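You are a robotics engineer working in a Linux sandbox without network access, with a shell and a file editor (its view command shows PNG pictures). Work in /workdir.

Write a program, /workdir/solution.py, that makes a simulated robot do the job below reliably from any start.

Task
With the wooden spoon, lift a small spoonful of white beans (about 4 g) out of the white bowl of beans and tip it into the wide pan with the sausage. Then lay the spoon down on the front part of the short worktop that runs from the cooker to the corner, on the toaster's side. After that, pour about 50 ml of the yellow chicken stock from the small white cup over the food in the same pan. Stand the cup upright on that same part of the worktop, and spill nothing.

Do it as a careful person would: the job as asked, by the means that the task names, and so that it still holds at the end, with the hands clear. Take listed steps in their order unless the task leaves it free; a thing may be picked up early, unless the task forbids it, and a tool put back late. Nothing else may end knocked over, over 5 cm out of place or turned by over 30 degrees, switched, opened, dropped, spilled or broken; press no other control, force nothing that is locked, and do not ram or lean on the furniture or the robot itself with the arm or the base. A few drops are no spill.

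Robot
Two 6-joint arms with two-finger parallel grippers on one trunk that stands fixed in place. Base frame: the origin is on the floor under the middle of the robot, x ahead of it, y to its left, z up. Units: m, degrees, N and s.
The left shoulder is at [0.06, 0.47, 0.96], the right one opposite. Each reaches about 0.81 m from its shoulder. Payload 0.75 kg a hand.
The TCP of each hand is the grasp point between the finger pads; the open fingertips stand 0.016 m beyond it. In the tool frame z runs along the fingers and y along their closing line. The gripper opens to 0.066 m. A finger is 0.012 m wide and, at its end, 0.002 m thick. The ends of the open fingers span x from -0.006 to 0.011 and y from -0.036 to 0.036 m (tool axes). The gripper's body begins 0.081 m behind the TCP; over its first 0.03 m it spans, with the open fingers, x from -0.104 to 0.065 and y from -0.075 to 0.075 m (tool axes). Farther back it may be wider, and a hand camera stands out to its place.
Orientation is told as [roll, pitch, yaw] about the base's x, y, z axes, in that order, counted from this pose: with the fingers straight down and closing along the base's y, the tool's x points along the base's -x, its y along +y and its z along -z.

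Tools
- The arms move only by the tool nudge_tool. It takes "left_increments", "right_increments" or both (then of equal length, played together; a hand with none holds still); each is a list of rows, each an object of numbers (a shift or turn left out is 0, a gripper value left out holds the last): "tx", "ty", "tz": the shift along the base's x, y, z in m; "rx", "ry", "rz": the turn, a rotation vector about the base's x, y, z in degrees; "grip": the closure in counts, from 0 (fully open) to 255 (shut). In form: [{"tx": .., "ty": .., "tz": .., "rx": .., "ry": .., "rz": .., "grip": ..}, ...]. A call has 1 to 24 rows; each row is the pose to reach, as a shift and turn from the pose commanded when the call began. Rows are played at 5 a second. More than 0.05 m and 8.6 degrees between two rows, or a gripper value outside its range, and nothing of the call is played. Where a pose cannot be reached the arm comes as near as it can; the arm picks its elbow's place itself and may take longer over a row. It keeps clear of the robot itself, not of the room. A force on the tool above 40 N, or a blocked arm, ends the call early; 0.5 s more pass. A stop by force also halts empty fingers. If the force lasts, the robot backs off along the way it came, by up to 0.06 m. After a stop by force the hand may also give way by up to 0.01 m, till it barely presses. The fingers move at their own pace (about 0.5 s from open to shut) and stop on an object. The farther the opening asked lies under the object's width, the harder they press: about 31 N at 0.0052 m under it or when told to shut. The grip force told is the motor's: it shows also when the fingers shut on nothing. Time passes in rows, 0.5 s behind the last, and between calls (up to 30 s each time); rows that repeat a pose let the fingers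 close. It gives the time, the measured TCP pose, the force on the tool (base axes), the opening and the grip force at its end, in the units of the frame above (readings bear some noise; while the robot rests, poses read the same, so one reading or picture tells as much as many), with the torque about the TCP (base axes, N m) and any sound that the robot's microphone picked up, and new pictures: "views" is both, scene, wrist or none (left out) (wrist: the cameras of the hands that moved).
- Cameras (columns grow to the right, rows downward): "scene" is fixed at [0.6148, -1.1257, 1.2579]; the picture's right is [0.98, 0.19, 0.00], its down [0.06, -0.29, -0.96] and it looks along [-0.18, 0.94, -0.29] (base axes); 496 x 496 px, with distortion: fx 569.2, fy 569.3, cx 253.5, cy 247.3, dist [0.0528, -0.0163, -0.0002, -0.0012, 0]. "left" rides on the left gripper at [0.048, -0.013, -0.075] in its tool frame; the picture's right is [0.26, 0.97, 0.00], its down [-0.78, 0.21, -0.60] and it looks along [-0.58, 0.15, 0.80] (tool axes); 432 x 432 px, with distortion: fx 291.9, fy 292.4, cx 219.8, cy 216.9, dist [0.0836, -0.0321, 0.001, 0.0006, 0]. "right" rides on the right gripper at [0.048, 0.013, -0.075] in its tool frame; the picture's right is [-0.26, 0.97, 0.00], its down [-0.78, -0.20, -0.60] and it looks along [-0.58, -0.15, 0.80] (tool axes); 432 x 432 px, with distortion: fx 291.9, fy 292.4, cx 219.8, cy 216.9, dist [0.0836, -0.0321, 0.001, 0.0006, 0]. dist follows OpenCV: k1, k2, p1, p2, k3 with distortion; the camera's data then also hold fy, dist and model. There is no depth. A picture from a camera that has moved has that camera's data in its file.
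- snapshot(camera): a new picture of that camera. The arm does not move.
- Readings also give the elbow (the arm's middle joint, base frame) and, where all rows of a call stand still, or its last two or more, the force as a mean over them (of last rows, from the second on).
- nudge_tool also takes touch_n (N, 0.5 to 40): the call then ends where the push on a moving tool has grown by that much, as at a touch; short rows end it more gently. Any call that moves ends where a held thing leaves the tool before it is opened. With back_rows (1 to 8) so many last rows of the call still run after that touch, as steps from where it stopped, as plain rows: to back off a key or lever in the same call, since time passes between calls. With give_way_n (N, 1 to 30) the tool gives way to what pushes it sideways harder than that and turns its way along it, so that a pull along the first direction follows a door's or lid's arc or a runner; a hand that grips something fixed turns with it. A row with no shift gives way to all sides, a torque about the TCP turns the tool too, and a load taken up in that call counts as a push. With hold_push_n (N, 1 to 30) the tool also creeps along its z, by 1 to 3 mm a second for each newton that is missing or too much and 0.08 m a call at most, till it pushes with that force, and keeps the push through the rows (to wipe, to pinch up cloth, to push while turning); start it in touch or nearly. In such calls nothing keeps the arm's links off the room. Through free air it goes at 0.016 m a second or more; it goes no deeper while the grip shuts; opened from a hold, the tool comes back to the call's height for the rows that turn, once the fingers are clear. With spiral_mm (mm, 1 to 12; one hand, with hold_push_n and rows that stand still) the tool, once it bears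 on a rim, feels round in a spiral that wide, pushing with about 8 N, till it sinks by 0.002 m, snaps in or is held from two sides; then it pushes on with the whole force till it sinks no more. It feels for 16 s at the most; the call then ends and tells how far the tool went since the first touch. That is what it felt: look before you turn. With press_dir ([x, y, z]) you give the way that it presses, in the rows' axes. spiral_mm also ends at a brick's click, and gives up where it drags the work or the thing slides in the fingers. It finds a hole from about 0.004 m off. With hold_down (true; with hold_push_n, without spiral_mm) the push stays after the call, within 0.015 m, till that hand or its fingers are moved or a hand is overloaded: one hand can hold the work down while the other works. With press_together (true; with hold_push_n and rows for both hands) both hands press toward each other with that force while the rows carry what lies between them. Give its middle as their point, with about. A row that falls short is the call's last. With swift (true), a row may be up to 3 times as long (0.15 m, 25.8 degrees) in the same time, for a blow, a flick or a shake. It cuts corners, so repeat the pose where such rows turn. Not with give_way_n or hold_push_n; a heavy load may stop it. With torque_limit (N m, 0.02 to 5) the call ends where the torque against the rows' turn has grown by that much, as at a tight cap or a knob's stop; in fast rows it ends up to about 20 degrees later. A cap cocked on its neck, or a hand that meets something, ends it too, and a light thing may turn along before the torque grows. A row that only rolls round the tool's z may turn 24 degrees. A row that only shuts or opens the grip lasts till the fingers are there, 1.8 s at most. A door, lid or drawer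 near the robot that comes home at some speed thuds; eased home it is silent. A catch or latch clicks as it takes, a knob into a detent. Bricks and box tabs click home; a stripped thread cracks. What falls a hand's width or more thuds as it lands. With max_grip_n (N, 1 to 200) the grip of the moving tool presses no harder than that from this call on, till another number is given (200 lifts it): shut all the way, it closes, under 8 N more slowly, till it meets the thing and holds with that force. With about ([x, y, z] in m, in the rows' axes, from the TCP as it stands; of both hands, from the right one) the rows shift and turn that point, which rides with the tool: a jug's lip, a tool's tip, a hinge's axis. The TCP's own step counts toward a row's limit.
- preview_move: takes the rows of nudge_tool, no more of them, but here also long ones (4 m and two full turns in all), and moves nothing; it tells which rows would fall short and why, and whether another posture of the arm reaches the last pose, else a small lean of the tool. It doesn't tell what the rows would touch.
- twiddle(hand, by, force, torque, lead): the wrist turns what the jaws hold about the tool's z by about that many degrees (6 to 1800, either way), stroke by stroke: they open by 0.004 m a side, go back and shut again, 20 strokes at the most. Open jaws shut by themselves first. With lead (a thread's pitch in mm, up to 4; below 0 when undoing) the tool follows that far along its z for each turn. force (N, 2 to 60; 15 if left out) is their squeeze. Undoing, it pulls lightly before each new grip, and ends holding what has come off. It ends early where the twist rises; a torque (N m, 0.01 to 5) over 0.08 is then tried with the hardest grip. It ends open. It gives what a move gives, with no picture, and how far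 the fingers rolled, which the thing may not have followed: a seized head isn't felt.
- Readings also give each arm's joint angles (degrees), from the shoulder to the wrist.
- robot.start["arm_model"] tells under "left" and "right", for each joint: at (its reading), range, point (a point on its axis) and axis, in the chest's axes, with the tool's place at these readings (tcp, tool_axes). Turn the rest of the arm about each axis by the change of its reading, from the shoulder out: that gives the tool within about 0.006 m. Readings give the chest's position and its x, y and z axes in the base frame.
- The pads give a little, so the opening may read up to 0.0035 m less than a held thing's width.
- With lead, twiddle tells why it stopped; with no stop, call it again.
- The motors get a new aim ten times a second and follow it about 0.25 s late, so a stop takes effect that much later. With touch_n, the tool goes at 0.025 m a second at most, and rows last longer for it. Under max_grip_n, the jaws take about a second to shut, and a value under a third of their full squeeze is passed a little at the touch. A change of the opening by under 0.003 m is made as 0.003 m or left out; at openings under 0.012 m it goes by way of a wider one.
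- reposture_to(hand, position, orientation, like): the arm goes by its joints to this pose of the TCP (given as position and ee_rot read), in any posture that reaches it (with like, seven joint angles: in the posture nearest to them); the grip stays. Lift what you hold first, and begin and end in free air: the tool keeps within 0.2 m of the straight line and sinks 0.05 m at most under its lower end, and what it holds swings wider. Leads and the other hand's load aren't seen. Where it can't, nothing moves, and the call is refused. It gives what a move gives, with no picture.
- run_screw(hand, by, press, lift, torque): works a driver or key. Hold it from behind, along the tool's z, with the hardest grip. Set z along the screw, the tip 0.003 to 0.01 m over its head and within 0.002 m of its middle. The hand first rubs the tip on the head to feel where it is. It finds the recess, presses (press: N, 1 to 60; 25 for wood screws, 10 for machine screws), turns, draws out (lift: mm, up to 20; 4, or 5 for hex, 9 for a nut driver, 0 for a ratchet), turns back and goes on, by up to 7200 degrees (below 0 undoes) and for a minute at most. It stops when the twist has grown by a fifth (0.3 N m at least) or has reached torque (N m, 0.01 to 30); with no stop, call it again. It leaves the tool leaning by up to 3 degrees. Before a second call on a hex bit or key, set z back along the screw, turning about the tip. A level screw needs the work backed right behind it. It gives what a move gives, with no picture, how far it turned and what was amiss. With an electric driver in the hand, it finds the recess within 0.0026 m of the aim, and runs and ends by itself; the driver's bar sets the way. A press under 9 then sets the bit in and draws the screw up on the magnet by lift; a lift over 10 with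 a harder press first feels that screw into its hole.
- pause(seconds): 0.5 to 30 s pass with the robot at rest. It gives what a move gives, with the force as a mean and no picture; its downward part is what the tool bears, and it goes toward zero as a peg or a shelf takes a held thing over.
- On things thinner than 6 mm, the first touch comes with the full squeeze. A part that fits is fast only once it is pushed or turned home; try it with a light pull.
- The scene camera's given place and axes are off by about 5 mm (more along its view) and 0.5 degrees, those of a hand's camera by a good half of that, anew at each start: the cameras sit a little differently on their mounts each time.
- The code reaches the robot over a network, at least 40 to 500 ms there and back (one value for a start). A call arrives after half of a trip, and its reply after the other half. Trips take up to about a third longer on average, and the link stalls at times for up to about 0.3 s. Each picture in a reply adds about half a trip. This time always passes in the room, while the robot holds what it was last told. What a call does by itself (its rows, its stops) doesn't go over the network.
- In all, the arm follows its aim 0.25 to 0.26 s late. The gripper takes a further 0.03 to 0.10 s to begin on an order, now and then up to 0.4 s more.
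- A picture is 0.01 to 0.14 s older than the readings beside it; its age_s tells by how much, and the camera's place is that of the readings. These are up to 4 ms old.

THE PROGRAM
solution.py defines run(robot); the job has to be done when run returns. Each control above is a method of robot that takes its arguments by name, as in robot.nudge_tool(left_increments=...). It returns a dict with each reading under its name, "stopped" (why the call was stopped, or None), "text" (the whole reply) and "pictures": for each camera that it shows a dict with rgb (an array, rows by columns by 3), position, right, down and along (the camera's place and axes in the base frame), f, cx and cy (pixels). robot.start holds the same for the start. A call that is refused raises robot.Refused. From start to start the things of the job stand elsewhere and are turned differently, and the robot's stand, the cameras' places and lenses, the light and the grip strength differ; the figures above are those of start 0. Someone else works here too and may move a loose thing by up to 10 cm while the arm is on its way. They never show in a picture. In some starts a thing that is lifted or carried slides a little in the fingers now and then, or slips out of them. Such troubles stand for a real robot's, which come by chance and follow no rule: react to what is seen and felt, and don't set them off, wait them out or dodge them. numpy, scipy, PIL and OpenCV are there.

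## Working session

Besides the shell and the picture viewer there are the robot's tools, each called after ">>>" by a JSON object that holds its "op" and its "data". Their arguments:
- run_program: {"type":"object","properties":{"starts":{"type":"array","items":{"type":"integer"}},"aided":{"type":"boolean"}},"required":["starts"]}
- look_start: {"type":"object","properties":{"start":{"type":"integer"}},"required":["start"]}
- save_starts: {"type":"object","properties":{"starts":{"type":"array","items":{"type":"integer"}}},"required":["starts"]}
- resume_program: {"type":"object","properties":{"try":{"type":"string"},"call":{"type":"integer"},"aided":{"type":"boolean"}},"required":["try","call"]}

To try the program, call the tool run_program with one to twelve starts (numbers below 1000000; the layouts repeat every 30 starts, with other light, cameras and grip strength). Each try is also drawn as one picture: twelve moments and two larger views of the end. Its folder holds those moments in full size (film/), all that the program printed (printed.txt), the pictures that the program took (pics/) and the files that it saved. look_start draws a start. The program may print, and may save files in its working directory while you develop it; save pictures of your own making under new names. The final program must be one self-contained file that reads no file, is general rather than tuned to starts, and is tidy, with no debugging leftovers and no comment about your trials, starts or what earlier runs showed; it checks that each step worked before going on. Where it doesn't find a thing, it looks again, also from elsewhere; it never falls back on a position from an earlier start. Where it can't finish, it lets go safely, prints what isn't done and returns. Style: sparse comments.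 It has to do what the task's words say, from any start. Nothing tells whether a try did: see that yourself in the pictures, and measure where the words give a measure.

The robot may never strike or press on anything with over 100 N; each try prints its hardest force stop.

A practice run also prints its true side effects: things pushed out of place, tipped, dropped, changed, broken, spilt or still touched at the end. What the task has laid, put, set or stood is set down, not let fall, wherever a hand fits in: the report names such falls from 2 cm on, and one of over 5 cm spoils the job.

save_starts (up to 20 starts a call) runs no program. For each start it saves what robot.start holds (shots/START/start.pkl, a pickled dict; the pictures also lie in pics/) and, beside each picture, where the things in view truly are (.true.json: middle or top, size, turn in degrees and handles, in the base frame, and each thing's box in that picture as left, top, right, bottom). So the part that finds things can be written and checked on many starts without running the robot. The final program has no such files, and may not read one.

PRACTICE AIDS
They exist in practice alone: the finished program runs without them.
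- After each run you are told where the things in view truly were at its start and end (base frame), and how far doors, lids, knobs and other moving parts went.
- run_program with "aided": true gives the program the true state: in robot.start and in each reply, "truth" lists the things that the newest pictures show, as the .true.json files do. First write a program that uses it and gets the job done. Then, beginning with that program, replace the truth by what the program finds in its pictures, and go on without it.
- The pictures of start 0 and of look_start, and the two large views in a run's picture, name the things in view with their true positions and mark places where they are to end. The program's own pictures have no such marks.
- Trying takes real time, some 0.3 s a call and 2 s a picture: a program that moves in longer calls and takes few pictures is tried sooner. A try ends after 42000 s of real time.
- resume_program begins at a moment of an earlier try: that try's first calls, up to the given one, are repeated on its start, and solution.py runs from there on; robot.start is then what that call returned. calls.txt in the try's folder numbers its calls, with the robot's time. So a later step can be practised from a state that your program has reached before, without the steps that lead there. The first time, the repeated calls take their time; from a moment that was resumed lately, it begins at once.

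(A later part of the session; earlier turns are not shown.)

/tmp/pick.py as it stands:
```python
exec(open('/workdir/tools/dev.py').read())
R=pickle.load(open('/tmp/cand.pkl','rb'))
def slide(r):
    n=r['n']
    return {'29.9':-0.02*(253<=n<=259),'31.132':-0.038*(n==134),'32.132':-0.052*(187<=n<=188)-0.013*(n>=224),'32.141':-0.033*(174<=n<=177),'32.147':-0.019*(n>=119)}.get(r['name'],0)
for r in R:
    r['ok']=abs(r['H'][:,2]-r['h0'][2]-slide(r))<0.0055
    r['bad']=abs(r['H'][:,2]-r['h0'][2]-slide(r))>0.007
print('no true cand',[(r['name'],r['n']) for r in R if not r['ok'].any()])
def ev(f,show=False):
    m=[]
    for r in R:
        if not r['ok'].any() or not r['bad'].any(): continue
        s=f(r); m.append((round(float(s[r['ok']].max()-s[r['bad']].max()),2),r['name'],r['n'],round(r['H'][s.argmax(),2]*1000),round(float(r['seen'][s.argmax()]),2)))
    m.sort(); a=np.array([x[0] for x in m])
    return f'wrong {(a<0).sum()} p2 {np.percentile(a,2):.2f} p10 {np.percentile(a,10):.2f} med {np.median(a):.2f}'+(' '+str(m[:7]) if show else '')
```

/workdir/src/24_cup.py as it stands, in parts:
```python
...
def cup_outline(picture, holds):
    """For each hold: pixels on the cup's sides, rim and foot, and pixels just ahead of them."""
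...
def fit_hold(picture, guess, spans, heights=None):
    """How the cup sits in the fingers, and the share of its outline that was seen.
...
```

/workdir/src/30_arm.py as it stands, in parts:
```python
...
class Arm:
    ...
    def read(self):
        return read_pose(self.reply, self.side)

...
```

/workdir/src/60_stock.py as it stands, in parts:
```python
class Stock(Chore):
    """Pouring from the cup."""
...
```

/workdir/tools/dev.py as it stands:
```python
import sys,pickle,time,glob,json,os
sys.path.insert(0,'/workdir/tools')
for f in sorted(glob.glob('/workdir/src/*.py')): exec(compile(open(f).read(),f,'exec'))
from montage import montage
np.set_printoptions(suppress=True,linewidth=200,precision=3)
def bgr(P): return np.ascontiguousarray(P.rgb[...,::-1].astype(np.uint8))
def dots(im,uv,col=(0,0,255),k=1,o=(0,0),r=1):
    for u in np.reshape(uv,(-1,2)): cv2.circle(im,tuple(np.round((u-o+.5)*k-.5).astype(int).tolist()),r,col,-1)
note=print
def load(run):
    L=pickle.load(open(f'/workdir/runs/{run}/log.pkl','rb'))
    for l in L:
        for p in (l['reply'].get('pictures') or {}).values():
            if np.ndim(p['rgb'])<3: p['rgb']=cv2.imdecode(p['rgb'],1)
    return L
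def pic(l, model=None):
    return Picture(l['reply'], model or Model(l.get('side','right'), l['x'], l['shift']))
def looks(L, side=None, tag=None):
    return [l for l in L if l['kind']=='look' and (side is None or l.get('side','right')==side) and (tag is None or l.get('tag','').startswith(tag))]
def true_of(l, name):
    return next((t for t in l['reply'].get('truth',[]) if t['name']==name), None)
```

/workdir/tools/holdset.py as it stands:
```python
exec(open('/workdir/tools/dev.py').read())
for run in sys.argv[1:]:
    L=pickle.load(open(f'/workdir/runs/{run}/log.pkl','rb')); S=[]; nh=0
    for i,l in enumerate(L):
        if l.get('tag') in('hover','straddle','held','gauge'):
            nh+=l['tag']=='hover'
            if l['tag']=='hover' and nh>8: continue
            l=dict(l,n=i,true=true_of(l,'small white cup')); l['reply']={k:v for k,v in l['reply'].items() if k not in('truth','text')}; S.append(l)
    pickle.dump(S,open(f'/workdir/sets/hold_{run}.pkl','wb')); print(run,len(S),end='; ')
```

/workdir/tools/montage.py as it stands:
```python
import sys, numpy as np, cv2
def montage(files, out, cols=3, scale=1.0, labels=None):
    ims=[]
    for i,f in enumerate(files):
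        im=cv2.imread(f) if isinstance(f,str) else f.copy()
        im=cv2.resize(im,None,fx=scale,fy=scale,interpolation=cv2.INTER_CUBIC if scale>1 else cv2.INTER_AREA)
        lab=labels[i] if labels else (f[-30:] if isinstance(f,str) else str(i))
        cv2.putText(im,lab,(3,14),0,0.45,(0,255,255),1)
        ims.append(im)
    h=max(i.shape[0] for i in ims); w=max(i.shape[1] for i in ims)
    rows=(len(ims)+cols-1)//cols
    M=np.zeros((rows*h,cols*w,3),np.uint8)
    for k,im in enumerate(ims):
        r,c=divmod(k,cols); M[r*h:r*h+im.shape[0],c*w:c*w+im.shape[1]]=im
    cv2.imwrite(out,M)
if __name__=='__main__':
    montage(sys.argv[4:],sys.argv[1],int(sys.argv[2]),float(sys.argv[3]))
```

```bash
cd /workdir && grep -v '   err' runs/034_start132/notes.txt | awk '/HOLD/{n++} n==2' | cut -c1-130 | head -14;  grep -v '   err' runs/034_start141/notes.txt | awk '/HOLD/{n++} n==4' | cut -c1-130 | head -12; cat runs/034_start147/notes.txt | awk '/HOLD/{n++} n==5' | cut -c1-130 | head -16; python3 tools/holdset.py $(cd runs; ls -d 033* 034*); grep -n -E "^(39|59|153)\b" -A1 runs/034_start147/calls.txt | cut -c1-300
```

```text
[67]    HOLD [-0.0014 -0.0009  0.005  54.9677  0.    ]
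[69] hold [-0.0029 -0.0013 -0.0391 54.8776 -0.2367] 0.6274509803921569
[69] TRUE held 87.2 w 0.0422 d [ 20.2   2.5 -23.6] tilt 0 [0.921, 0.993] [0.464, -0.255, 0.957]
[70] hold [-0.0048 -0.001  -0.0149 53.3425  0.1666] 0.7580645161290323
[70] TRUE held 87.2 w 0.0422 d [ 20.2   2.5 -23.6] tilt 0 [0.921, 0.993] [0.464, -0.255, 0.957]
[72] hold [-0.0046 -0.0007 -0.015  53.7618 -0.0015] 0.7258064516129032
[72] TRUE held 90.0 w 0.0422 d [ 20.4   3.4 -22.5] tilt 2 [0.916, 0.99] [0.469, -0.255, 0.953]
[73] TRUE down 91.6 w 0.0422 d [ 20.2   3.1 -23.2] tilt 2 [0.914, 0.988] [0.468, -0.257, 0.951]
[74] TRUE free 94.8 w 0.0657 d [ 22.3   3.4 -24.7] tilt 0 [0.914, 0.986] [0.467, -0.256, 0.95]
[77] headroom 0.014600000000000002 [ 0.4733 -0.2682  0.0143] 0.9
[77] GAUGE [ 0.4723 -0.268   0.914 ] 1.0 0.014290119056129915
[77] RESULT 0
[77] stance 0.02 [ 0.4723 -0.268   0.914 ] -72 [ 0.  0.  0. 55.  0.]
[82] hover [-0.0004  0.0018  0.    ] 0.5777777777777777
[120]    HOLD [ 0.0003 -0.0009 -0.001  55.1594  0.    ]
[122] hold [ 0.0004 -0.0006 -0.0027 55.8764 -0.3678] 0.8225806451612904
[122] TRUE held 218.7 w 0.0426 d [ -7.5 -11.1  -8.4] tilt 1 [0.925, 0.998] [0.491, -0.26, 0.961]
[124] hold [-0.0002 -0.0007 -0.0256 56.7895 -0.3172] 0.7288135593220338
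[124] TRUE held 222.7 w 0.043 d [ 11.7 -11.6   3.9] tilt 1 [0.926, 0.999] [0.489, -0.26, 0.963]
[125] hold [-0.0005 -0.0004 -0.0256 56.3385  0.2246] 0.7796610169491526
[125] TRUE held 222.7 w 0.043 d [ 11.7 -11.6   3.9] tilt 1 [0.926, 0.999] [0.489, -0.26, 0.963]
[127] hold [-0.0014 -0.0009 -0.0263 55.9235  0.7538] 0.7457627118644068
[127] TRUE held 227.1 w 0.043 d [ 12.5 -11.8   4. ] tilt 1 [0.927, 1.0] [0.489, -0.258, 0.964]
[128] TRUE down 230.4 w 0.043 d [ 12.6 -12.1   4.5] tilt 2 [0.914, 0.987] [0.49, -0.258, 0.951]
[129] TRUE free 234.0 w 0.0659 d [ 10.6 -12.1   5.3] tilt 0 [0.914, 0.986] [0.491, -0.259, 0.95]
[132] headroom 0.0182 [ 0.4837 -0.2423  0.016 ] 0.95
[146]    HOLD [-0.0007 -0.0003  0.0017 55.0413  0.    ]
[147]    err [ 0.8  1.8 -1.8] [ 0.4  0.3 -0.1] [0.5, -1.1, -10.3] 0.0425
[148] hold [-0.0003 -0.0008  0.0027 56.4322  0.0338] 0.8923076923076924
[148] TRUE held 206.0 w 0.0425 d [ -1.5  -2.7 -21.1] tilt 1 [0.933, 1.006] [0.467, -0.256, 0.969]
[149]    err [-0.   0.3 -0.2] [ 0.   0.3 -0.2] [1.1, -0.6, -10.7] 0.0425
[150] hold [-0.0001 -0.0006  0.0015 56.3264 -0.0119] 0.8805970149253731
[150] TRUE held 209.2 w 0.0425 d [ -1.7  -3.3 -21. ] tilt 1 [0.954, 1.027] [0.466, -0.258, 0.99]
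[151]    err [-0.1  0.8 -0.8] [0.2 0.2 0.3] [1.5, -0.1, -9.1] 0.0425
[152] hold [ 0.0002 -0.001   0.0014 56.3176 -0.4316] 0.746268656716418
[152] TRUE held 212.5 w 0.0425 d [ -2.2  -3.4 -20.9] tilt 1 [0.973, 1.045] [0.466, -0.258, 1.009]
[153] stopped: stopped in row 7 (right hand): the held thing left the tool; the commanded pose is now the measured one []
[153] SETBACK stopped in row 7 (right hand): the held thing left the tool; the commanded pose is now the measured one [('once', 18
[154]    err [0.8 0.8 8.3] [ 0.7 -0.5  0. ] [0.4, -1.3, -8.5] 0.024
[155]    err [1.7 1.3 8.2] [ 1.  -0.5 -0. ] [-0.5, 0.8, -8.1] 0.024
[156]    err [-0.2 -0.5  9.9] [ 0.5 -0.5 -0.9] [1.6, 1.6, -6.3] 0.066
[157] cup None
033_start0 15; 033_start132 15; 033_start137 14; 033_start141 15; 033_start3 15; 033_start9 15; 034_start0 85; 034_start132 80; 034_start141 81; 034_start147 49; 034_start3 86; 034_start9 85; 39:39 50.8 s nudge_tool
40-40 51.0 s snapshot
--
59:59 82.3 s nudge_tool
60-60 82.4 s snapshot
--
153:153 216.3 s nudge_tool
154-154 217.5 s nudge_tool
```

```bash
cd /workdir && python3 - <<'EOF'
import re,glob,numpy as np
for run in sorted(glob.glob('runs/03[34]*')):
    S=[float(l.split()[-1]) for l in open(run+'/notes.txt') if '] hold' in l]; T=[float(l.split()[-1]) for l in open(run+'/notes.txt') if '] straddle' in l]
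    print(run[5:],len(S),np.sort(S)[:3].round(2),np.sort(T)[:2].round(2),sum('] hover' in l for l in open(run+'/notes.txt')))
EOF
cat > /tmp/p6.py <<'EOF'
exec(open('/workdir/tools/dev.py').read())
S={l['n']:l for l in pickle.load(open('/workdir/sets/hold_034_start132.pkl','rb'))}; ims=[]
for n in (69,70):
    l=S[n]; p=l['reply']['pictures']['right']; p['rgb']=cv2.imdecode(p['rgb'],1); P=pic(l); g=np.array([-0.0014,-0.0009,0.005,55.5,0])
    print(fit_hold(P,g,(0.012,0.0004,0.007,18,0.75),Stock.HEIGHTS)); H,seen=map(np.array,zip(*fit_hold.fits)); sharp,rough,vis,_,_=fit_hold.parts
    s=(sharp-rough-0.04*vis).sum(1)+5*seen-abs(H-g)@[10,30,8,0.01,0]; im=(255*(bgr(P)/255)**0.6).astype(np.uint8)
    for k in np.argsort(-s)[:5]: print(n,(H[k]*[1000,1000,1000,1,1]).round(1),seen[k].round(2),s[k].round(2))
    for z,c in((-0.015,(0,255,0)),(-0.039,(0,0,255))): dots(im,cup_outline(P,H)[0,np.where(abs(H[:,2]-z)<0.006,s,-99).argmax()],c)
    ims.append(im)
cv2.imwrite('/workdir/view/a.png',np.hstack(ims))
EOF
python3 /tmp/p6.py; grep -E "hover|stance" runs/034_start3/notes.txt | cut -c1-110 | head -20
```

```text
033_start0 11 [0.73 0.75 0.75] [0.85] 1
033_start132 11 [0.84 0.85 0.87] [0.9] 1
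033_start137 10 [0.82 0.86 0.89] [0.78] 1
033_start141 11 [0.82 0.84 0.85] [0.8] 1
033_start3 11 [0.68 0.69 0.91] [0.89] 1
033_start9 11 [0.72 0.72 0.73] [0.81] 1
034_start0 63 [0.68 0.69 0.7 ] [0.81 0.83] 7
034_start132 58 [0.57 0.63 0.63] [0.69 0.72] 7
034_start141 59 [0.68 0.73 0.75] [0.81 0.81] 7
034_start147 34 [0.75 0.76 0.77] [0.78 0.84] 5
034_start3 63 [0.67 0.74 0.74] [0.89 0.91] 15
034_start9 63 [0.69 0.75 0.78] [0.86 0.88] 7
(array([-0.005, -0.001, -0.015, 53.757,  0.035]), np.float64(0.7903225806451613))
69 [ -4.9  -1.  -15.1  53.8   0. ] 0.79 4.75
69 [ -5.7  -1.  -17.7  54.7   0.9] 0.7 4.41
69 [ -3.   -1.2 -38.9  54.6  -0. ] 0.61 3.66
69 [ -3.5  -1.  -18.9  55.8   0.3] 0.56 3.02
69 [ -6.4  -1.1 -18.4  55.3   1. ] 0.56 2.82
(array([-0.004, -0.001, -0.017, 53.618,  0.358]), np.float64(0.7741935483870968))
70 [ -4.4  -0.9 -16.6  53.6   0.4] 0.77 4.97
70 [ -4.8  -1.  -14.9  53.2   0.2] 0.81 4.86
70 [ -4.1  -1.1 -14.6  54.    0.1] 0.75 4.24
70 [ -4.3  -0.9 -25.8  53.6   0.4] 0.71 4.01
70 [ -3.4  -1.2 -31.   54.4   0. ] 0.59 3.96
[24] stance 0.012 [ 0.5252 -0.2842  0.914 ] -32 [ 0.  0.  0. 55.  0.]
[28] hover [0.0005 0.0007 0.    ] 0.5666666666666667
[44] stance 0.02 [ 0.466 -0.273  0.914] -72 [-0.0007 -0.0017  0.0003 55.3341  0.    ]
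[53] stance 0.02 [ 0.4642 -0.273   0.914 ] -72 [ 0.  0.  0. 55.  0.]
[57] hover [ 0.0029 -0.0034  0.    ] 0.34444444444444444
[62] stance 0.02 [ 0.4642 -0.2731  0.914 ] -72 [ 0.  0.  0. 55.  0.]
[66] hover [ 0.0058 -0.0086  0.    ] 0.3111111111111111
[71] stance 0.02 [ 0.4644 -0.273   0.914 ] -72 [ 0.  0.  0. 55.  0.]
[76] hover [ 0.0025 -0.0031  0.    ] 0.32222222222222224
[92] stance 0.02 [ 0.466 -0.273  0.914] -72 [-0.004  -0.002  -0.0002 55.1852  0.    ]
[101] stance 0.02 [ 0.4672 -0.2766  0.914 ] -72 [ 0.  0.  0. 55.  0.]
[105] hover [ 0.0043 -0.0063  0.    ] 0.3111111111111111
[110] stance 0.02 [ 0.4667 -0.2765  0.914 ] -72 [ 0.  0.  0. 55.  0.]
[113] hover [ 0.0047 -0.0067  0.    ] 0.3
[118] stance 0.02 [ 0.4667 -0.2762  0.914 ] -72 [ 0.  0.  0. 55.  0.]
[122] hover [ 0.002  -0.0023  0.    ] 0.32222222222222224
[138] stance 0.02 [ 0.466 -0.273  0.914] -72 [-0.0016 -0.0016  0.0009 55.1839  0.    ]
[147] stance 0.02 [ 0.4646 -0.2739  0.914 ] -72 [ 0.  0.  0. 55.  0.]
[151] hover [ 0.0041 -0.0061  0.    ] 0.3333333333333333
[156] stance 0.02 [ 0.4645 -0.274   0.914 ] -72 [ 0.  0.  0. 55.  0.]
```

View /workdir/view/a.png

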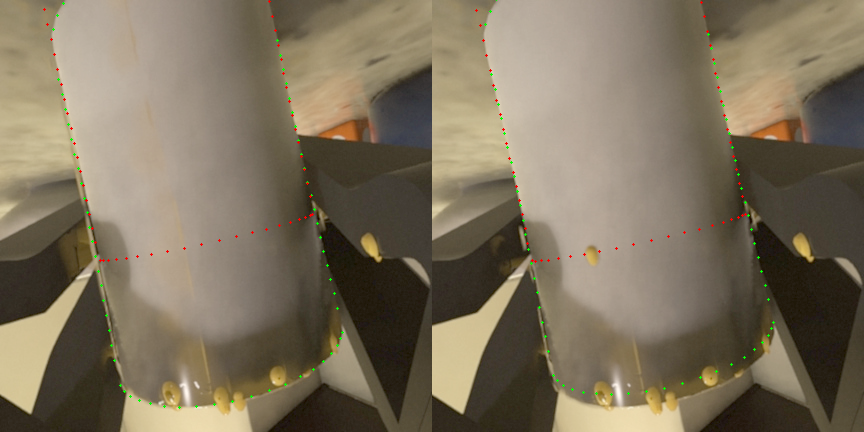

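```bash
cd /workdir && sed -i "s/'32.147':-0.019\*(n>=119)}/'32.147':-0.019*(n>=119),'34.132':-0.019*(69<=n<=72),'34.141':-0.024*(124<=n<=127),'34.147':-0.047*(40<=n<=43)-0.038*(60<=n<=63)}/" /tmp/pick.py && (time OMP_NUM_THREADS=1 python3 tools/holdcand.py | sort | awk '{if (($0 ~ /\] 0\.[0-5]/) || NF<4) print}'); cat > /tmp/p3.py <<'EOF'
exec(open('/tmp/pick.py').read())
for miss in (0.04,):
    for ke in (0,1,2,3,5):
      for kg in (2,5):
        def f(r):
            sharp,rough,vis,near,far=r['parts']; g=r['good'].reshape(-1,4,20).mean(2)
            return (sharp-rough-miss*vis).sum(1)+kg*r['seen']+ke*g[:,1::2].max(1)-abs(r['H']-r['h0'])@[10,30,8,0.01,0]
        print(ke,kg,ev(f,kg==5 and ke in(0,2)))
EOF
python3 /tmp/p3.py
```

```text
693 0.9935674667358398
no true cand []
0 2 wrong 2 p2 0.51 p10 1.23 med 2.21
0 5 wrong 2 p2 0.72 p10 1.64 med 2.85 [(-1.12, '34.132', 69, -39, 0.67), (-0.89, '34.132', 72, -36, 0.58), (0.03, '33.132', 56, -1, 0.78), (0.06, '34.132', 129, 1, 0.67), (0.12, '32.137', 258, 3, 0.75), (0.15, '33.9', 53, -2, 0.69), (0.19, '30.136', 127, 2, 0.82)]
1 2 wrong 2 p2 0.81 p10 1.56 med 2.66
1 5 wrong 2 p2 1.00 p10 1.96 med 3.30
2 2 wrong 2 p2 0.99 p10 1.87 med 3.04
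2 5 wrong 2 p2 1.21 p10 2.24 med 3.71 [(-0.72, '34.132', 69, -39, 0.67), (-0.41, '34.132', 72, -27, 0.69), (0.47, '33.9', 53, -4, 0.72), (0.62, '32.137', 258, 3, 0.75), (0.65, '31.129', 133, 4, 0.72), (0.66, '34.132', 129, 1, 0.67), (0.89, '30.136', 127, 2, 0.82)]
3 2 wrong 1 p2 1.32 p10 2.16 med 3.44
3 5 wrong 2 p2 1.45 p10 2.48 med 4.08
5 2 wrong 1 p2 1.60 p10 2.66 med 4.17
5 5 wrong 1 p2 1.90 p10 2.99 med 4.83
real	6m30.958s
user	11m56.037s
sys	0m35.019s
```

```bash
cd /workdir && ls && cat build.sh && wc -l src/* && cat src/60_stock.py
```

```text
__pycache__
build.sh
dev
pics
runs
sets
shots
solution.py
src
src_bak_023
src_bak_027
src_bak_030
src_bak_032
start0
tools
view
#!/bin/bash
# build.sh [experiment.py] -> solution.py with debug hooks;  build.sh final -> stripped
cd /workdir
if [ "$1" = final ]; then cat src/*.py | grep -v '#D$' > solution.py
else { cat src/*.py; cat dev/debug.py; [ -n "$1" ] && cat "$@"; echo 'run = debugged(run)'; } > solution.py; fi
python3 -m py_compile solution.py
  372 src/10_core.py
  157 src/20_find.py
   59 src/22_held.py
   40 src/23_count.py
  104 src/24_cup.py
   63 src/26_room.py
  161 src/30_arm.py
  120 src/40_job.py
  387 src/50_beans.py
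  273 src/60_stock.py
   38 src/70_run.py
 1774 total


class Stock(Chore):
    """Pouring from the cup."""

    WANTED, SLACK, LAG = 50, 8, 2.5  # ml; the lag has not yet run out when the cup comes up again
    CARRY = 1.012
    # The grip is low, so that a cup that slides down still has wall between the fingers.
    HOLDS = [np.array([0, 0, (lean - 55) * 0.0003, lean, 0]) for lean in (55, 48, 40, 30)]
    HEIGHTS = 0.002, -0.012, -0.026, -0.04, -0.054
    LEAST_LEAN = 42  # a steeper hand cannot pour, but can fetch the cup to a freer place
    SHAPE = np.vstack([ring(Z * h, CUP_RADIUS, 16) for h in (0.002, 0.036, CUP_HEIGHT)])

    def __init__(self, cook):
        super().__init__(cook)
        self.hold = self.seen_hold = self.depth = self.stand = None
        self.poured, self.tipped, self.made_out = 0, False, True

    def hand_for(self, foot, R, hold=None):
        """The hand's pose that puts the cup at the foot with these axes."""
        at, axes = hold_pose(self.hold if hold is None else hold)
        return foot - R @ axes.T @ at, R @ axes.T

    def points(self, pose):
        return placed(pose, np.vstack([hand_shape(0.045), placed(hold_pose(self.hold), self.SHAPE)]))

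    def approach(self, foot, heading, hold):
        """Poses from the hover down to the grip."""
        grip = self.hand_for(foot, turn(Z, heading), hold)
        hover = backed(grip, 0.08)[0] + Z * 0.02, aim(heading, hold[3] - 22)
        return [hover, *between(hover, backed(grip, 0.035), 0.03, 10), grip]

    def stance(self, feet, holds):
        """The place, heading and hold that leave the hand the most room."""
        hand, model = hand_shape(0.066), self.arm.model
        for margin, leans in ((0.02, 1), (0.012, 2), (0.008, 4), (0.004, 4), (0.001, 4)):
            for hold, foot, aside in product(holds[:leans], feet, sorted(range(-120, 121, 8), key=lambda a: abs(a + 28))):
                poses = self.approach(foot, radial(foot) + aside, hold)
                lifted = raised(poses[-1], self.CARRY - TOP)
                if (all(self.room.sunk(placed(pose, hand), margin, ['cup']) <= 0 for pose in poses[::-1])
                        and model.reaches(*poses, lifted, raised(poses[0], 0.02), spare=4)):
                    note('stance', margin, foot, aside, hold)  #D
                    return foot, radial(foot) + aside, hold
        raise Trouble('there is no room for the hand at the cup')

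    def gauge(self):
        """Look steeply into the standing cup for how far the stock stands under its rim."""
        arm, room = self.arm, self.room
        for aside, lean in ((-10, 3), (20, -3), (-25, -6), (45, 0), (0, -6)):
            arm.swing(arm.gaze(room.cup + Z * 0.06, radial(room.cup) + aside, 0.18, lean, 0.33), grip=OPEN)
            picture = arm.look()
            foot, seen = fit_china(picture, room.cup, CUP_SHAPE, 0.015)
            depth = headroom(picture, foot) if seen > 0.3 else None
            tag('gauge', cup=room.cup); note('GAUGE', foot, seen, depth)  #D
            if depth is not None:
                self.poured += millilitres(depth - self.depth) if self.tipped else 0
                room.cup, self.depth, self.tipped = foot, depth, False
                note('RESULT', self.poured)  #D
                return
            if seen < 0.5:
                self.cook.watch('cup')
        raise Trouble('the stock in the cup is not to be seen')

    def close_on(self, heading, hold):
        """Shut the fingers if the cup is seen between them; tells whether they have it."""
        arm = self.arm
        found, seen = fit_hold(arm.look(), hold, (0.012, 0.007, 0.008, 1.5, 0.75))
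        tag('straddle'); note('straddle', found, seen); rel(arm, 'open', 'small white cup')  #D
        if seen < 0.48:
            return False
        if np.abs(found[:2]).max() > 0.004:
            arm.go((arm.pose[0] + turn(Z, heading) @ [*found[:2], 0], arm.goal[1]))
        if not 0.036 < arm.set_grip(SHUT) < 0.05:
            return False
        self.seen_hold, seen = fit_hold(arm.look(), hold, (0.01, 0.0024, 0.007, 3, 1.5))
        tag('held'); note('hold', self.seen_hold, seen); rel(arm, 'held', 'small white cup')  #D
        p, R = arm.pose
        self.hold = np.r_[self.seen_hold[:2], TOP + GRIP_HEIGHT - (p + R @ GRIP_POINT)[2], np.degrees(np.arccos(-R[2, 2])), 0]
        note('   HOLD', self.hold)  #D
        return True

    def take(self):
        """Grip the standing cup from the side and lift it."""
        arm, room = self.arm, self.room
        for least in (0.35, 0.3, 0.25, 0.2, 0.15):
            room.back = max(room.back, room.cup[0] + 0.05)
            foot, heading, hold = self.stance([room.cup], self.HOLDS)
            hover, *inward, grip = self.approach(foot, heading, hold)
            arm.swing(raised(hover, 0.02), grip=OPEN)
            arm.go(hover)
            arm.settle(0.003, 2)
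            found, seen = fit_china(arm.look(), foot, CUP_SHAPE, 0.006)
            tag('hover', cup=foot); note('hover', found - foot, seen)  #D
            if seen > least and apart(found, foot) < 0.008:
                arm.go(*inward, step=0.02)
                arm.go(grip, step=0.012)
                arm.settle(0.002, 3)
                if self.close_on(heading, hold):
                    arm.holds, room.cup, self.stand = self, None, (foot, heading)
                    return self.lift()
                arm.set_grip(OPEN)
                arm.go(*inward[::-1], hover, step=0.02)
            arm.go(raised(hover, 0.02))
            self.cook.watch('cup')
        raise Trouble('the cup could not be gripped')

    def check_hold(self):
        """Look how the cup sits in the fingers; tells whether it has slid."""
        hold, seen = fit_hold(self.arm.look(), self.seen_hold, (0.012, 0.0004, 0.007, 18, 0.75), self.HEIGHTS)
        tag('held'); note('hold', hold, seen); rel(self.arm, 'held', 'small white cup')  #D
        if self.arm.width < 0.02:
            raise Lost('the cup left the fingers')
        change = (hold - self.seen_hold) * [1, 0, 1, 1, 0]
        self.made_out = seen > 0.48
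        slid = self.made_out and (np.abs(change) > [0.004, 1, 0.004, 4, 1]).any()
        if slid:
            self.hold, self.seen_hold = self.hold + change, hold
        return slid

    def sits_firmly(self):
        """Whether the fingers have the cup's middle, well away from the lip."""
        return self.made_out and abs(self.hold[0]) < 0.014 and abs(self.hold[2]) < 0.018

    def lift(self):
        """Raise the cup slowly and a little at a time, for as long as it is seen to sit firmly."""
        for stages in range(5, 0, -1):
            top = self.upright()
            self.arm.go(raised(top, (self.arm.goal[0][2] - top[0][2]) * (1 - 1 / stages)), step=0.003)
            self.check_hold()
            if not self.sits_firmly():
                return
        self.stand = None

    def tilted(self, plan, tilt):
        """The hand's pose with the cup tilted so far and its lip as low over the food as is safe."""
        spot, heading, way = plan
        tip = turn(np.cross(Z, way), tilt)
        foot, R = at_height(spot, 0.985) - tip @ (way * CUP_RADIUS + Z * CUP_HEIGHT), tip @ turn(Z, heading)
        pose = self.hand_for(foot, R)
        return raised(pose, max(0, self.room.sunk(self.points(pose), 0.011)) + 0.005)

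    def plan_pour(self, final):
        """The spot, the hand's heading and the way to tip that keep the lip low and near the pan's middle."""
        pan, plans = self.room.pan, []
        out = radial(pan)
        for (heading, way), aside in product(((-10, -85), (-20, -80), (-30, -80), (-40, -85), (-50, -85)), (-0.02, 0, 0.02, 0.04)):
            for back in np.arange(0, 0.116, 0.005):
                plan = pan - level(out) * back + level(out + 90) * aside, out + heading, level(out + way)
                poses = []
                for tilt in (final, 50, 35, 20, 0):
                    poses.append(self.tilted(plan, tilt))
                    if not self.arm.model.reaches(poses[-1], spare=1):
                        break
                else:
                    if not self.arm.model.reaches(self.above(plan), spare=0):
                        continue
                    plans.append((np.mean([p[2] for p, _ in poses[:3]]) + 0.3 * apart(plan[0], pan), plan))
                    break
        if not plans:
            raise Trouble('the pan is out of reach')
        return min(plans, key=lambda plan: plan[0])[1]

    def upright(self, foot=None, heading=None):
        """The hand's pose with the cup upright at carrying height, by default where it is now."""
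        foot = placed(self.arm.goal, hold_pose(self.hold)[0]) if foot is None else foot
        heading = bearing(self.arm.goal[1][:, 1]) - 90 if heading is None else heading
        return self.hand_for(at_height(foot, self.CARRY), turn(Z, heading))

    def above(self, plan):
        """The hand's pose with the cup upright over the spot, well above the pan's rim."""
        spot, heading, way = plan
        pose = self.upright(spot - way * CUP_RADIUS - level(radial(spot)) * 0.01, heading)
        return next(filter(self.arm.model.reaches, (raised(pose, by) for by in (0.035, 0.025, 0.015))), pose)

    def bring(self, final):
        """Carry the cup over the pan; tells the plan for pouring, or None if the cup needs a new grip."""
        for _ in range(5):
            if not (self.sits_firmly() and self.LEAST_LEAN < self.hold[3] < 70):
                break
            plan = self.plan_pour(final)
            self.carry(self.above(plan))
            if not any((self.cook.pan_moved(), self.check_hold())):
                return plan
        return None

    def pour(self):
        """Tilt the cup over the food as far as leaves the wanted amount less in it."""
        arm = self.arm
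        wanted = min(self.depth + (self.WANTED + self.LAG - self.poured) / millilitres(1), DEPTH - 0.001)
        final = brentq(lambda tilt: headroom_after(tilt) - wanted, 1, 89.9)
        onset = brentq(lambda tilt: headroom_after(tilt) - self.depth, 1, 89.9) - 6
        plan = self.bring(final)
        if plan is None:
            return
        note('PLAN', 'final', final, 'off', apart(plan[0], self.room.pan), 'heading', plan[1] - radial(self.room.pan), [round(placed(self.tilted(plan, t), hold_pose(self.hold)[0] + hold_pose(self.hold)[1] @ (turn(Z, -plan[1]) @ plan[2] * CUP_RADIUS + Z * CUP_HEIGHT))[2], 3) for t in (35, 50, final)])  #D
        if V['dry']: self.poured = 50; return  #D
        self.helper.go_home()
        arm.go(*(self.tilted(plan, tilt) for tilt in np.linspace(0, onset, 8)), step=0.012, degrees=5)
        if self.check_hold():
            arm.go(self.tilted(plan, onset), step=0.012, degrees=5)
        arm.settle(0.004, 1)
        self.tipped = True
        arm.go(*(self.tilted(plan, tilt) for tilt in np.r_[np.arange(onset, final, 4), final, final]))
        self.check_hold()
        arm.go(*[self.tilted(plan, final)] * 2)
        rel(arm, 'final', 'small white cup')  #D
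        top = self.above(plan)
        back = [(self.tilted(plan, final * (1 - s)), s) for s in np.linspace(0.1, 1, 10)]
        arm.go(*((p + (top[0] - back[-1][0][0]) * s, R) for (p, R), s in back), degrees=8)

    def plan_stand(self):
        """A free spot of the worktop's front part, and the hand's heading there."""
        room = self.room
        spots = Grid(room.front + 0.07, room.front + 0.24, room.side - 0.46, room.side - 0.07, 0.02).points(TOP).reshape(-1, 3)
        cost = apart(spots, np.array([room.front + 0.18, room.side - 0.11, 0])) + 0.1 * (apart(spots, SHOULDER['right']) > 0.525)
        spots = [s for s in spots[np.argsort(cost)] if room.sunk(ring(s, CUP_RADIUS, 16), 0.045) <= 0]
        return self.stance(spots[:40], [self.hold])[:2]

    def set_down(self):
        """Stand the cup on the worktop's front part, or straight back if it slid as it was lifted."""
        arm = self.arm
        self.check_hold()
        if self.stand is None:
            if not self.clear(arm.goal, 0.005) or arm.goal[0][2] < self.CARRY:
                arm.go(self.upright(), step=0.015)
            stand = self.plan_stand()
            self.carry(self.upright(*stand), 1.4 if self.tipped else 1)
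            self.stand = stand
            self.check_hold()
        (foot, heading), ceiling = self.stand, arm.goal[0][2] - 0.004
        for height in (0.012, 0.006, 0.006):
            p, R = self.hand_for(foot + Z * (height if self.made_out else 0.06), turn(Z, heading))
            arm.go((at_height(p, min(p[2], ceiling)), R), step=0.015)
            if not self.made_out or not self.check_hold():
                break
        hover, *inward, grip = self.approach(foot, heading, self.hold)
        by_touch = {'touch_n': 8} if arm.goal[0][2] > grip[0][2] + 0.016 else {}
        arm.go(raised(grip, -0.002), step=0.004, free=False, **by_touch)
        rel(arm, 'down', 'small white cup')  #D
        arm.let_go(OPEN)
        rel(arm, 'free', 'small white cup')  #D
        arm.holds, self.room.cup, more = None, foot, max(0, arm.goal[0][2] - grip[0][2])
        arm.go(*(raised(pose, more) for pose in (*inward[::-1], hover, raised(hover, 0.02))), step=0.025)

    def serve(self):
        """Pour till the level in the cup, gauged while it stands, has dropped by the wanted amount."""
        if self.arm.holds:
            self.set_down()
        self.cook.find_pan()
        self.cook.watch('cup')
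        self.gauge()
        for _ in range(6):
            if self.poured > self.WANTED - self.SLACK:
                return
            self.take()
            self.pour()
            self.set_down()
            self.gauge()
        raise Trouble('too little stock came out of the cup')

    def put_away(self):
        """See to it that the cup stands on the worktop's front part."""
        for _ in range(4):
            if self.arm.holds:
                self.set_down()
            if self.room.cup is None:
                self.cook.watch('cup')
            if self.room.on_front(self.room.cup):
                return
            self.take()
            self.set_down()
            self.gauge()
        raise Trouble('the cup does not stand in its place')
```

```bash
cd /workdir && cat src/24_cup.py && cat src/70_run.py && cat tools/ed.py
```

```text
# ---------------------------------------------------------------- the cup

BORE, DEPTH = 0.0217, 0.067


def headroom(picture, foot):
    """How far the stock stands under the rim of the standing cup, or None.

    The stock shows as a lens, bounded by the near side of the rim and by its own far edge.
    """
    rim = foot + Z * (CUP_HEIGHT - 0.0005)
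    away = (rim - picture.eye)[:2] / (picture.eye[2] - rim[2])

    def outline(v):
        x, y, depth = np.split(v, 3, -1)
        half = np.arccos(np.clip(np.linalg.norm(away) * depth / (2 * BORE), 0, 0.9))
        t = np.radians(bearing(away) + np.repeat([0, 180], 30)) + half * np.tile(np.linspace(-0.8, 0.8, 30), 2)
        z = rim[2] - depth * np.repeat([1, 0], 30)
        return [picture.project(np.stack([x + BORE * np.cos(t - d), y + BORE * np.sin(t - d), z], -1)) for d in (0, 0.01)]

    _, green, blue = cv2.split(cv2.morphologyEx(cv2.GaussianBlur(picture.rgb, (0, 0), 0.6), cv2.MORPH_OPEN, np.ones((3, 3))))
    white = (blue + 8) / (green + 8)
    guesses = lattice([*rim[:2], 0.035], (0.0028, 0.0028, 0.03), (9, 9, 51))
    guesses = guesses[guesses[:, 2] * np.linalg.norm(away) < 1.8 * BORE]
    guess = guesses[np.clip(contrast(np.log(white), *outline(guesses), 2), -0.1, 0.8).sum(1).argmax()]
    v, good = fit_outline(white, outline, guess, np.array([0.002, 0.002, 0.005]), (2.5, 2.5), 0.025)
    note('headroom', guess[2], v, good.mean())  #D
    return v[2] if min(good[:30].mean(), good[30:].mean()) > 0.5 else None


def headroom_after(tilt):
    """How far under the rim the stock stands again after the cup was tilted so far."""
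    u = np.linspace(-1, 1, 201)
    return np.average(np.minimum(BORE * (1 - u) * np.tan(np.radians(tilt)), DEPTH), weights=np.sqrt(1 - u * u))


def millilitres(drop):
    return 1e6 * np.pi * BORE ** 2 * drop


GRIP_HEIGHT, GRIP_POINT = 0.03, np.array([PAD, 0, -0.016])


def hold_pose(hold):
    """The cup's foot and axes in the tool frame, from its shift on the pads, the hand's lean and its roll."""
    hold = np.asarray(hold, float)
    R = DOWN @ Rotation.from_euler('YX', hold[..., 3:] * [1, -1], degrees=True).as_matrix()
    return GRIP_POINT + np.einsum('...ij,...j->...i', R, hold[..., :3] - Z * GRIP_HEIGHT), R


def cup_outline(picture, holds):
    """For each hold: pixels on the cup's sides, rim and foot, and pixels just ahead of them."""
    foot, R = hold_pose(holds)
    eye = np.einsum('ni,nij->nj', picture.to_tool(picture.eye) - foot, R)
    s = np.linspace(-0.9, 0.9, 20) + np.array([[0], [0.01]])
    side, one = np.interp(s, (-1, 1), (0.008, 0.071)), np.ones_like(s)
    height = np.hstack([side, 0.0715 * one, 0.079 - side, 0.0005 + 0.004 * s ** 4])[:, None]
    angle = (np.arctan2(eye[:, 1:2], eye[:, :1])
             + np.hstack([one, -s, -one, s])[:, None] * np.arccos(CUP_RADIUS / np.hypot(eye[:, :1], eye[:, 1:2])))
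    radius = np.interp(height, (0.0005, 0.003, 0.008, 0.07), (0.021, 0.0232, 0.024, CUP_RADIUS))
    points = np.stack([radius * np.cos(angle), radius * np.sin(angle), height + 0 * angle], -1)
    return picture.project(picture.from_tool(np.einsum('nij,anpj->anpi', R, points) + foot[:, None]))


def fit_hold(picture, guess, spans, heights=None):
    """How the cup sits in the fingers, and the share of its outline that was seen.

    It is sought within the spans of the guess, or of the guess shifted to each of the heights. Only sharp edges
    round a smooth face count, as the hand throws soft shadows and the food is full of edges.
    """
    image = np.log(cv2.GaussianBlur(picture.rgb[..., 1:].mean(2), (0, 0), 1.0) + 15)
    sides, steps = np.arange(80) // 20 % 2 == 0, np.array([0.001, 0.0004, 0.0002, 1.5, 0.75])

    def in_view(pixels):
        return ((pixels > 6) & (pixels < len(image) - 7)).all(-1)

    def scores(holds, part):
        outline = cup_outline(picture, holds)[:, :, part]
        near, far = (cv2.blur(contrast(image, *outline, reach), (5, 1)) for reach in (2, 6))
        rough = sum(np.clip(np.abs(contrast(image, *outline, 2, aside)) - 0.06, 0, 0.1) for aside in (14, 22))
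        sharp = np.clip(np.abs(near) - 0.5 * np.abs(far - near), 0, 0.1)
        fit_hold.parts = sharp, rough, in_view(outline[0]), near, far  #D
        return (sharp - rough - 0.04 * in_view(outline[0])).sum(1) - np.abs(holds - guess) @ [10, 30, 8, 0.01, 0]

    def search(hold, height, span, part):
        holds = lattice(np.r_[hold[:2], height, hold[3:]], span, 2 * np.ceil(span / steps).astype(int) + 1)
        return holds[scores(holds, part).argmax()]

    def refine(hold):
        hold, good = fit_outline(image, lambda v: cup_outline(picture, v[None])[:, 0], hold,
                                 np.array([0.001, 0.0005, 0.001, 1.5, 1]), (3,), 0.012, signed=False)
        fit_hold.good.append(good)  #D
        return hold, good.sum() / max(45, in_view(cup_outline(picture, hold[None])[0]).sum())

    fit_hold.good = []  #D
    heights, across = heights or guess[2:3], np.multiply(spans, [1, 1, 0, 1, 1])
    lines = [search(guess, guess[2], 0.4 * across, sides)] + [search(guess, h, across, sides) for h in heights[::3]]
    along = np.array([0.001, 0, spans[2], 1.5, 0])
    fits = [refine(guess)] + [refine(search(line, h, along, ~sides)) for line, h in product(lines, heights)]
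    fit_hold.fits = fits  #D
    holds, seen = map(np.array, zip(*fits))
    return fits[(scores(holds, slice(None)) + 5 * seen).argmax()]


def persist(arm, step):
    """Do the step; after a slip or another setback, begin it again from how things then stand."""
    for tries_left in range(4, -1, -1):
        try:
            return step()
        except Trouble as trouble:
            note('SETBACK', trouble, [(f.name, f.lineno) for f in traceback.extract_tb(trouble.__traceback__)][1:])  #D
            if isinstance(trouble, Lost):
                arm.holds = None
                arm.set_grip(OPEN if arm.width > 0.02 else counts_for(0.024))
            if not tries_left:
                raise
            arm.rise()


def run(robot):
    cook = Cook(robot)
    note('V', V)  #D
    steps = ['tip the beans into the pan', 'lay the spoon down', 'pour the stock', 'stand the cup on the worktop']
    try:
        cook.survey()
        beans, broth = Beans(cook), Stock(cook)
        for step in (beans.serve, beans.put_away, broth.serve, broth.put_away):
            persist(cook.arm, step)
            steps.pop(0)
    except (Trouble, robot.Refused) as trouble:
        note(traceback.format_exc())  #D
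        print(f'Not done: {", ".join(steps)} ({trouble}).')
    try:
        if cook.arm.holds:
            cook.arm.holds.set_down()
        cook.arm.rise()
        cook.arm.go_home()
        cook.helper.go_home()
    except (Trouble, robot.Refused) as trouble:
        print(f'Not done: bring the hands clear ({trouble}).')
def sub(path, old, new):
    s=open(path).read(); assert s.count(old)==1,(path,old,s.count(old)); open(path,'w').write(s.replace(old,new))
def between(path, a, b, new):
    s=open(path).read(); i=s.index(a); j=s.index(b,i) if b else len(s); open(path,'w').write(s[:i]+new+s[j:])
import glob
C,F,H,N,U,R,A,J,B,S,M=[glob.glob(f'/workdir/src/{n}_*.py')[0] for n in (10,20,22,23,24,26,30,40,50,60,70)]
```

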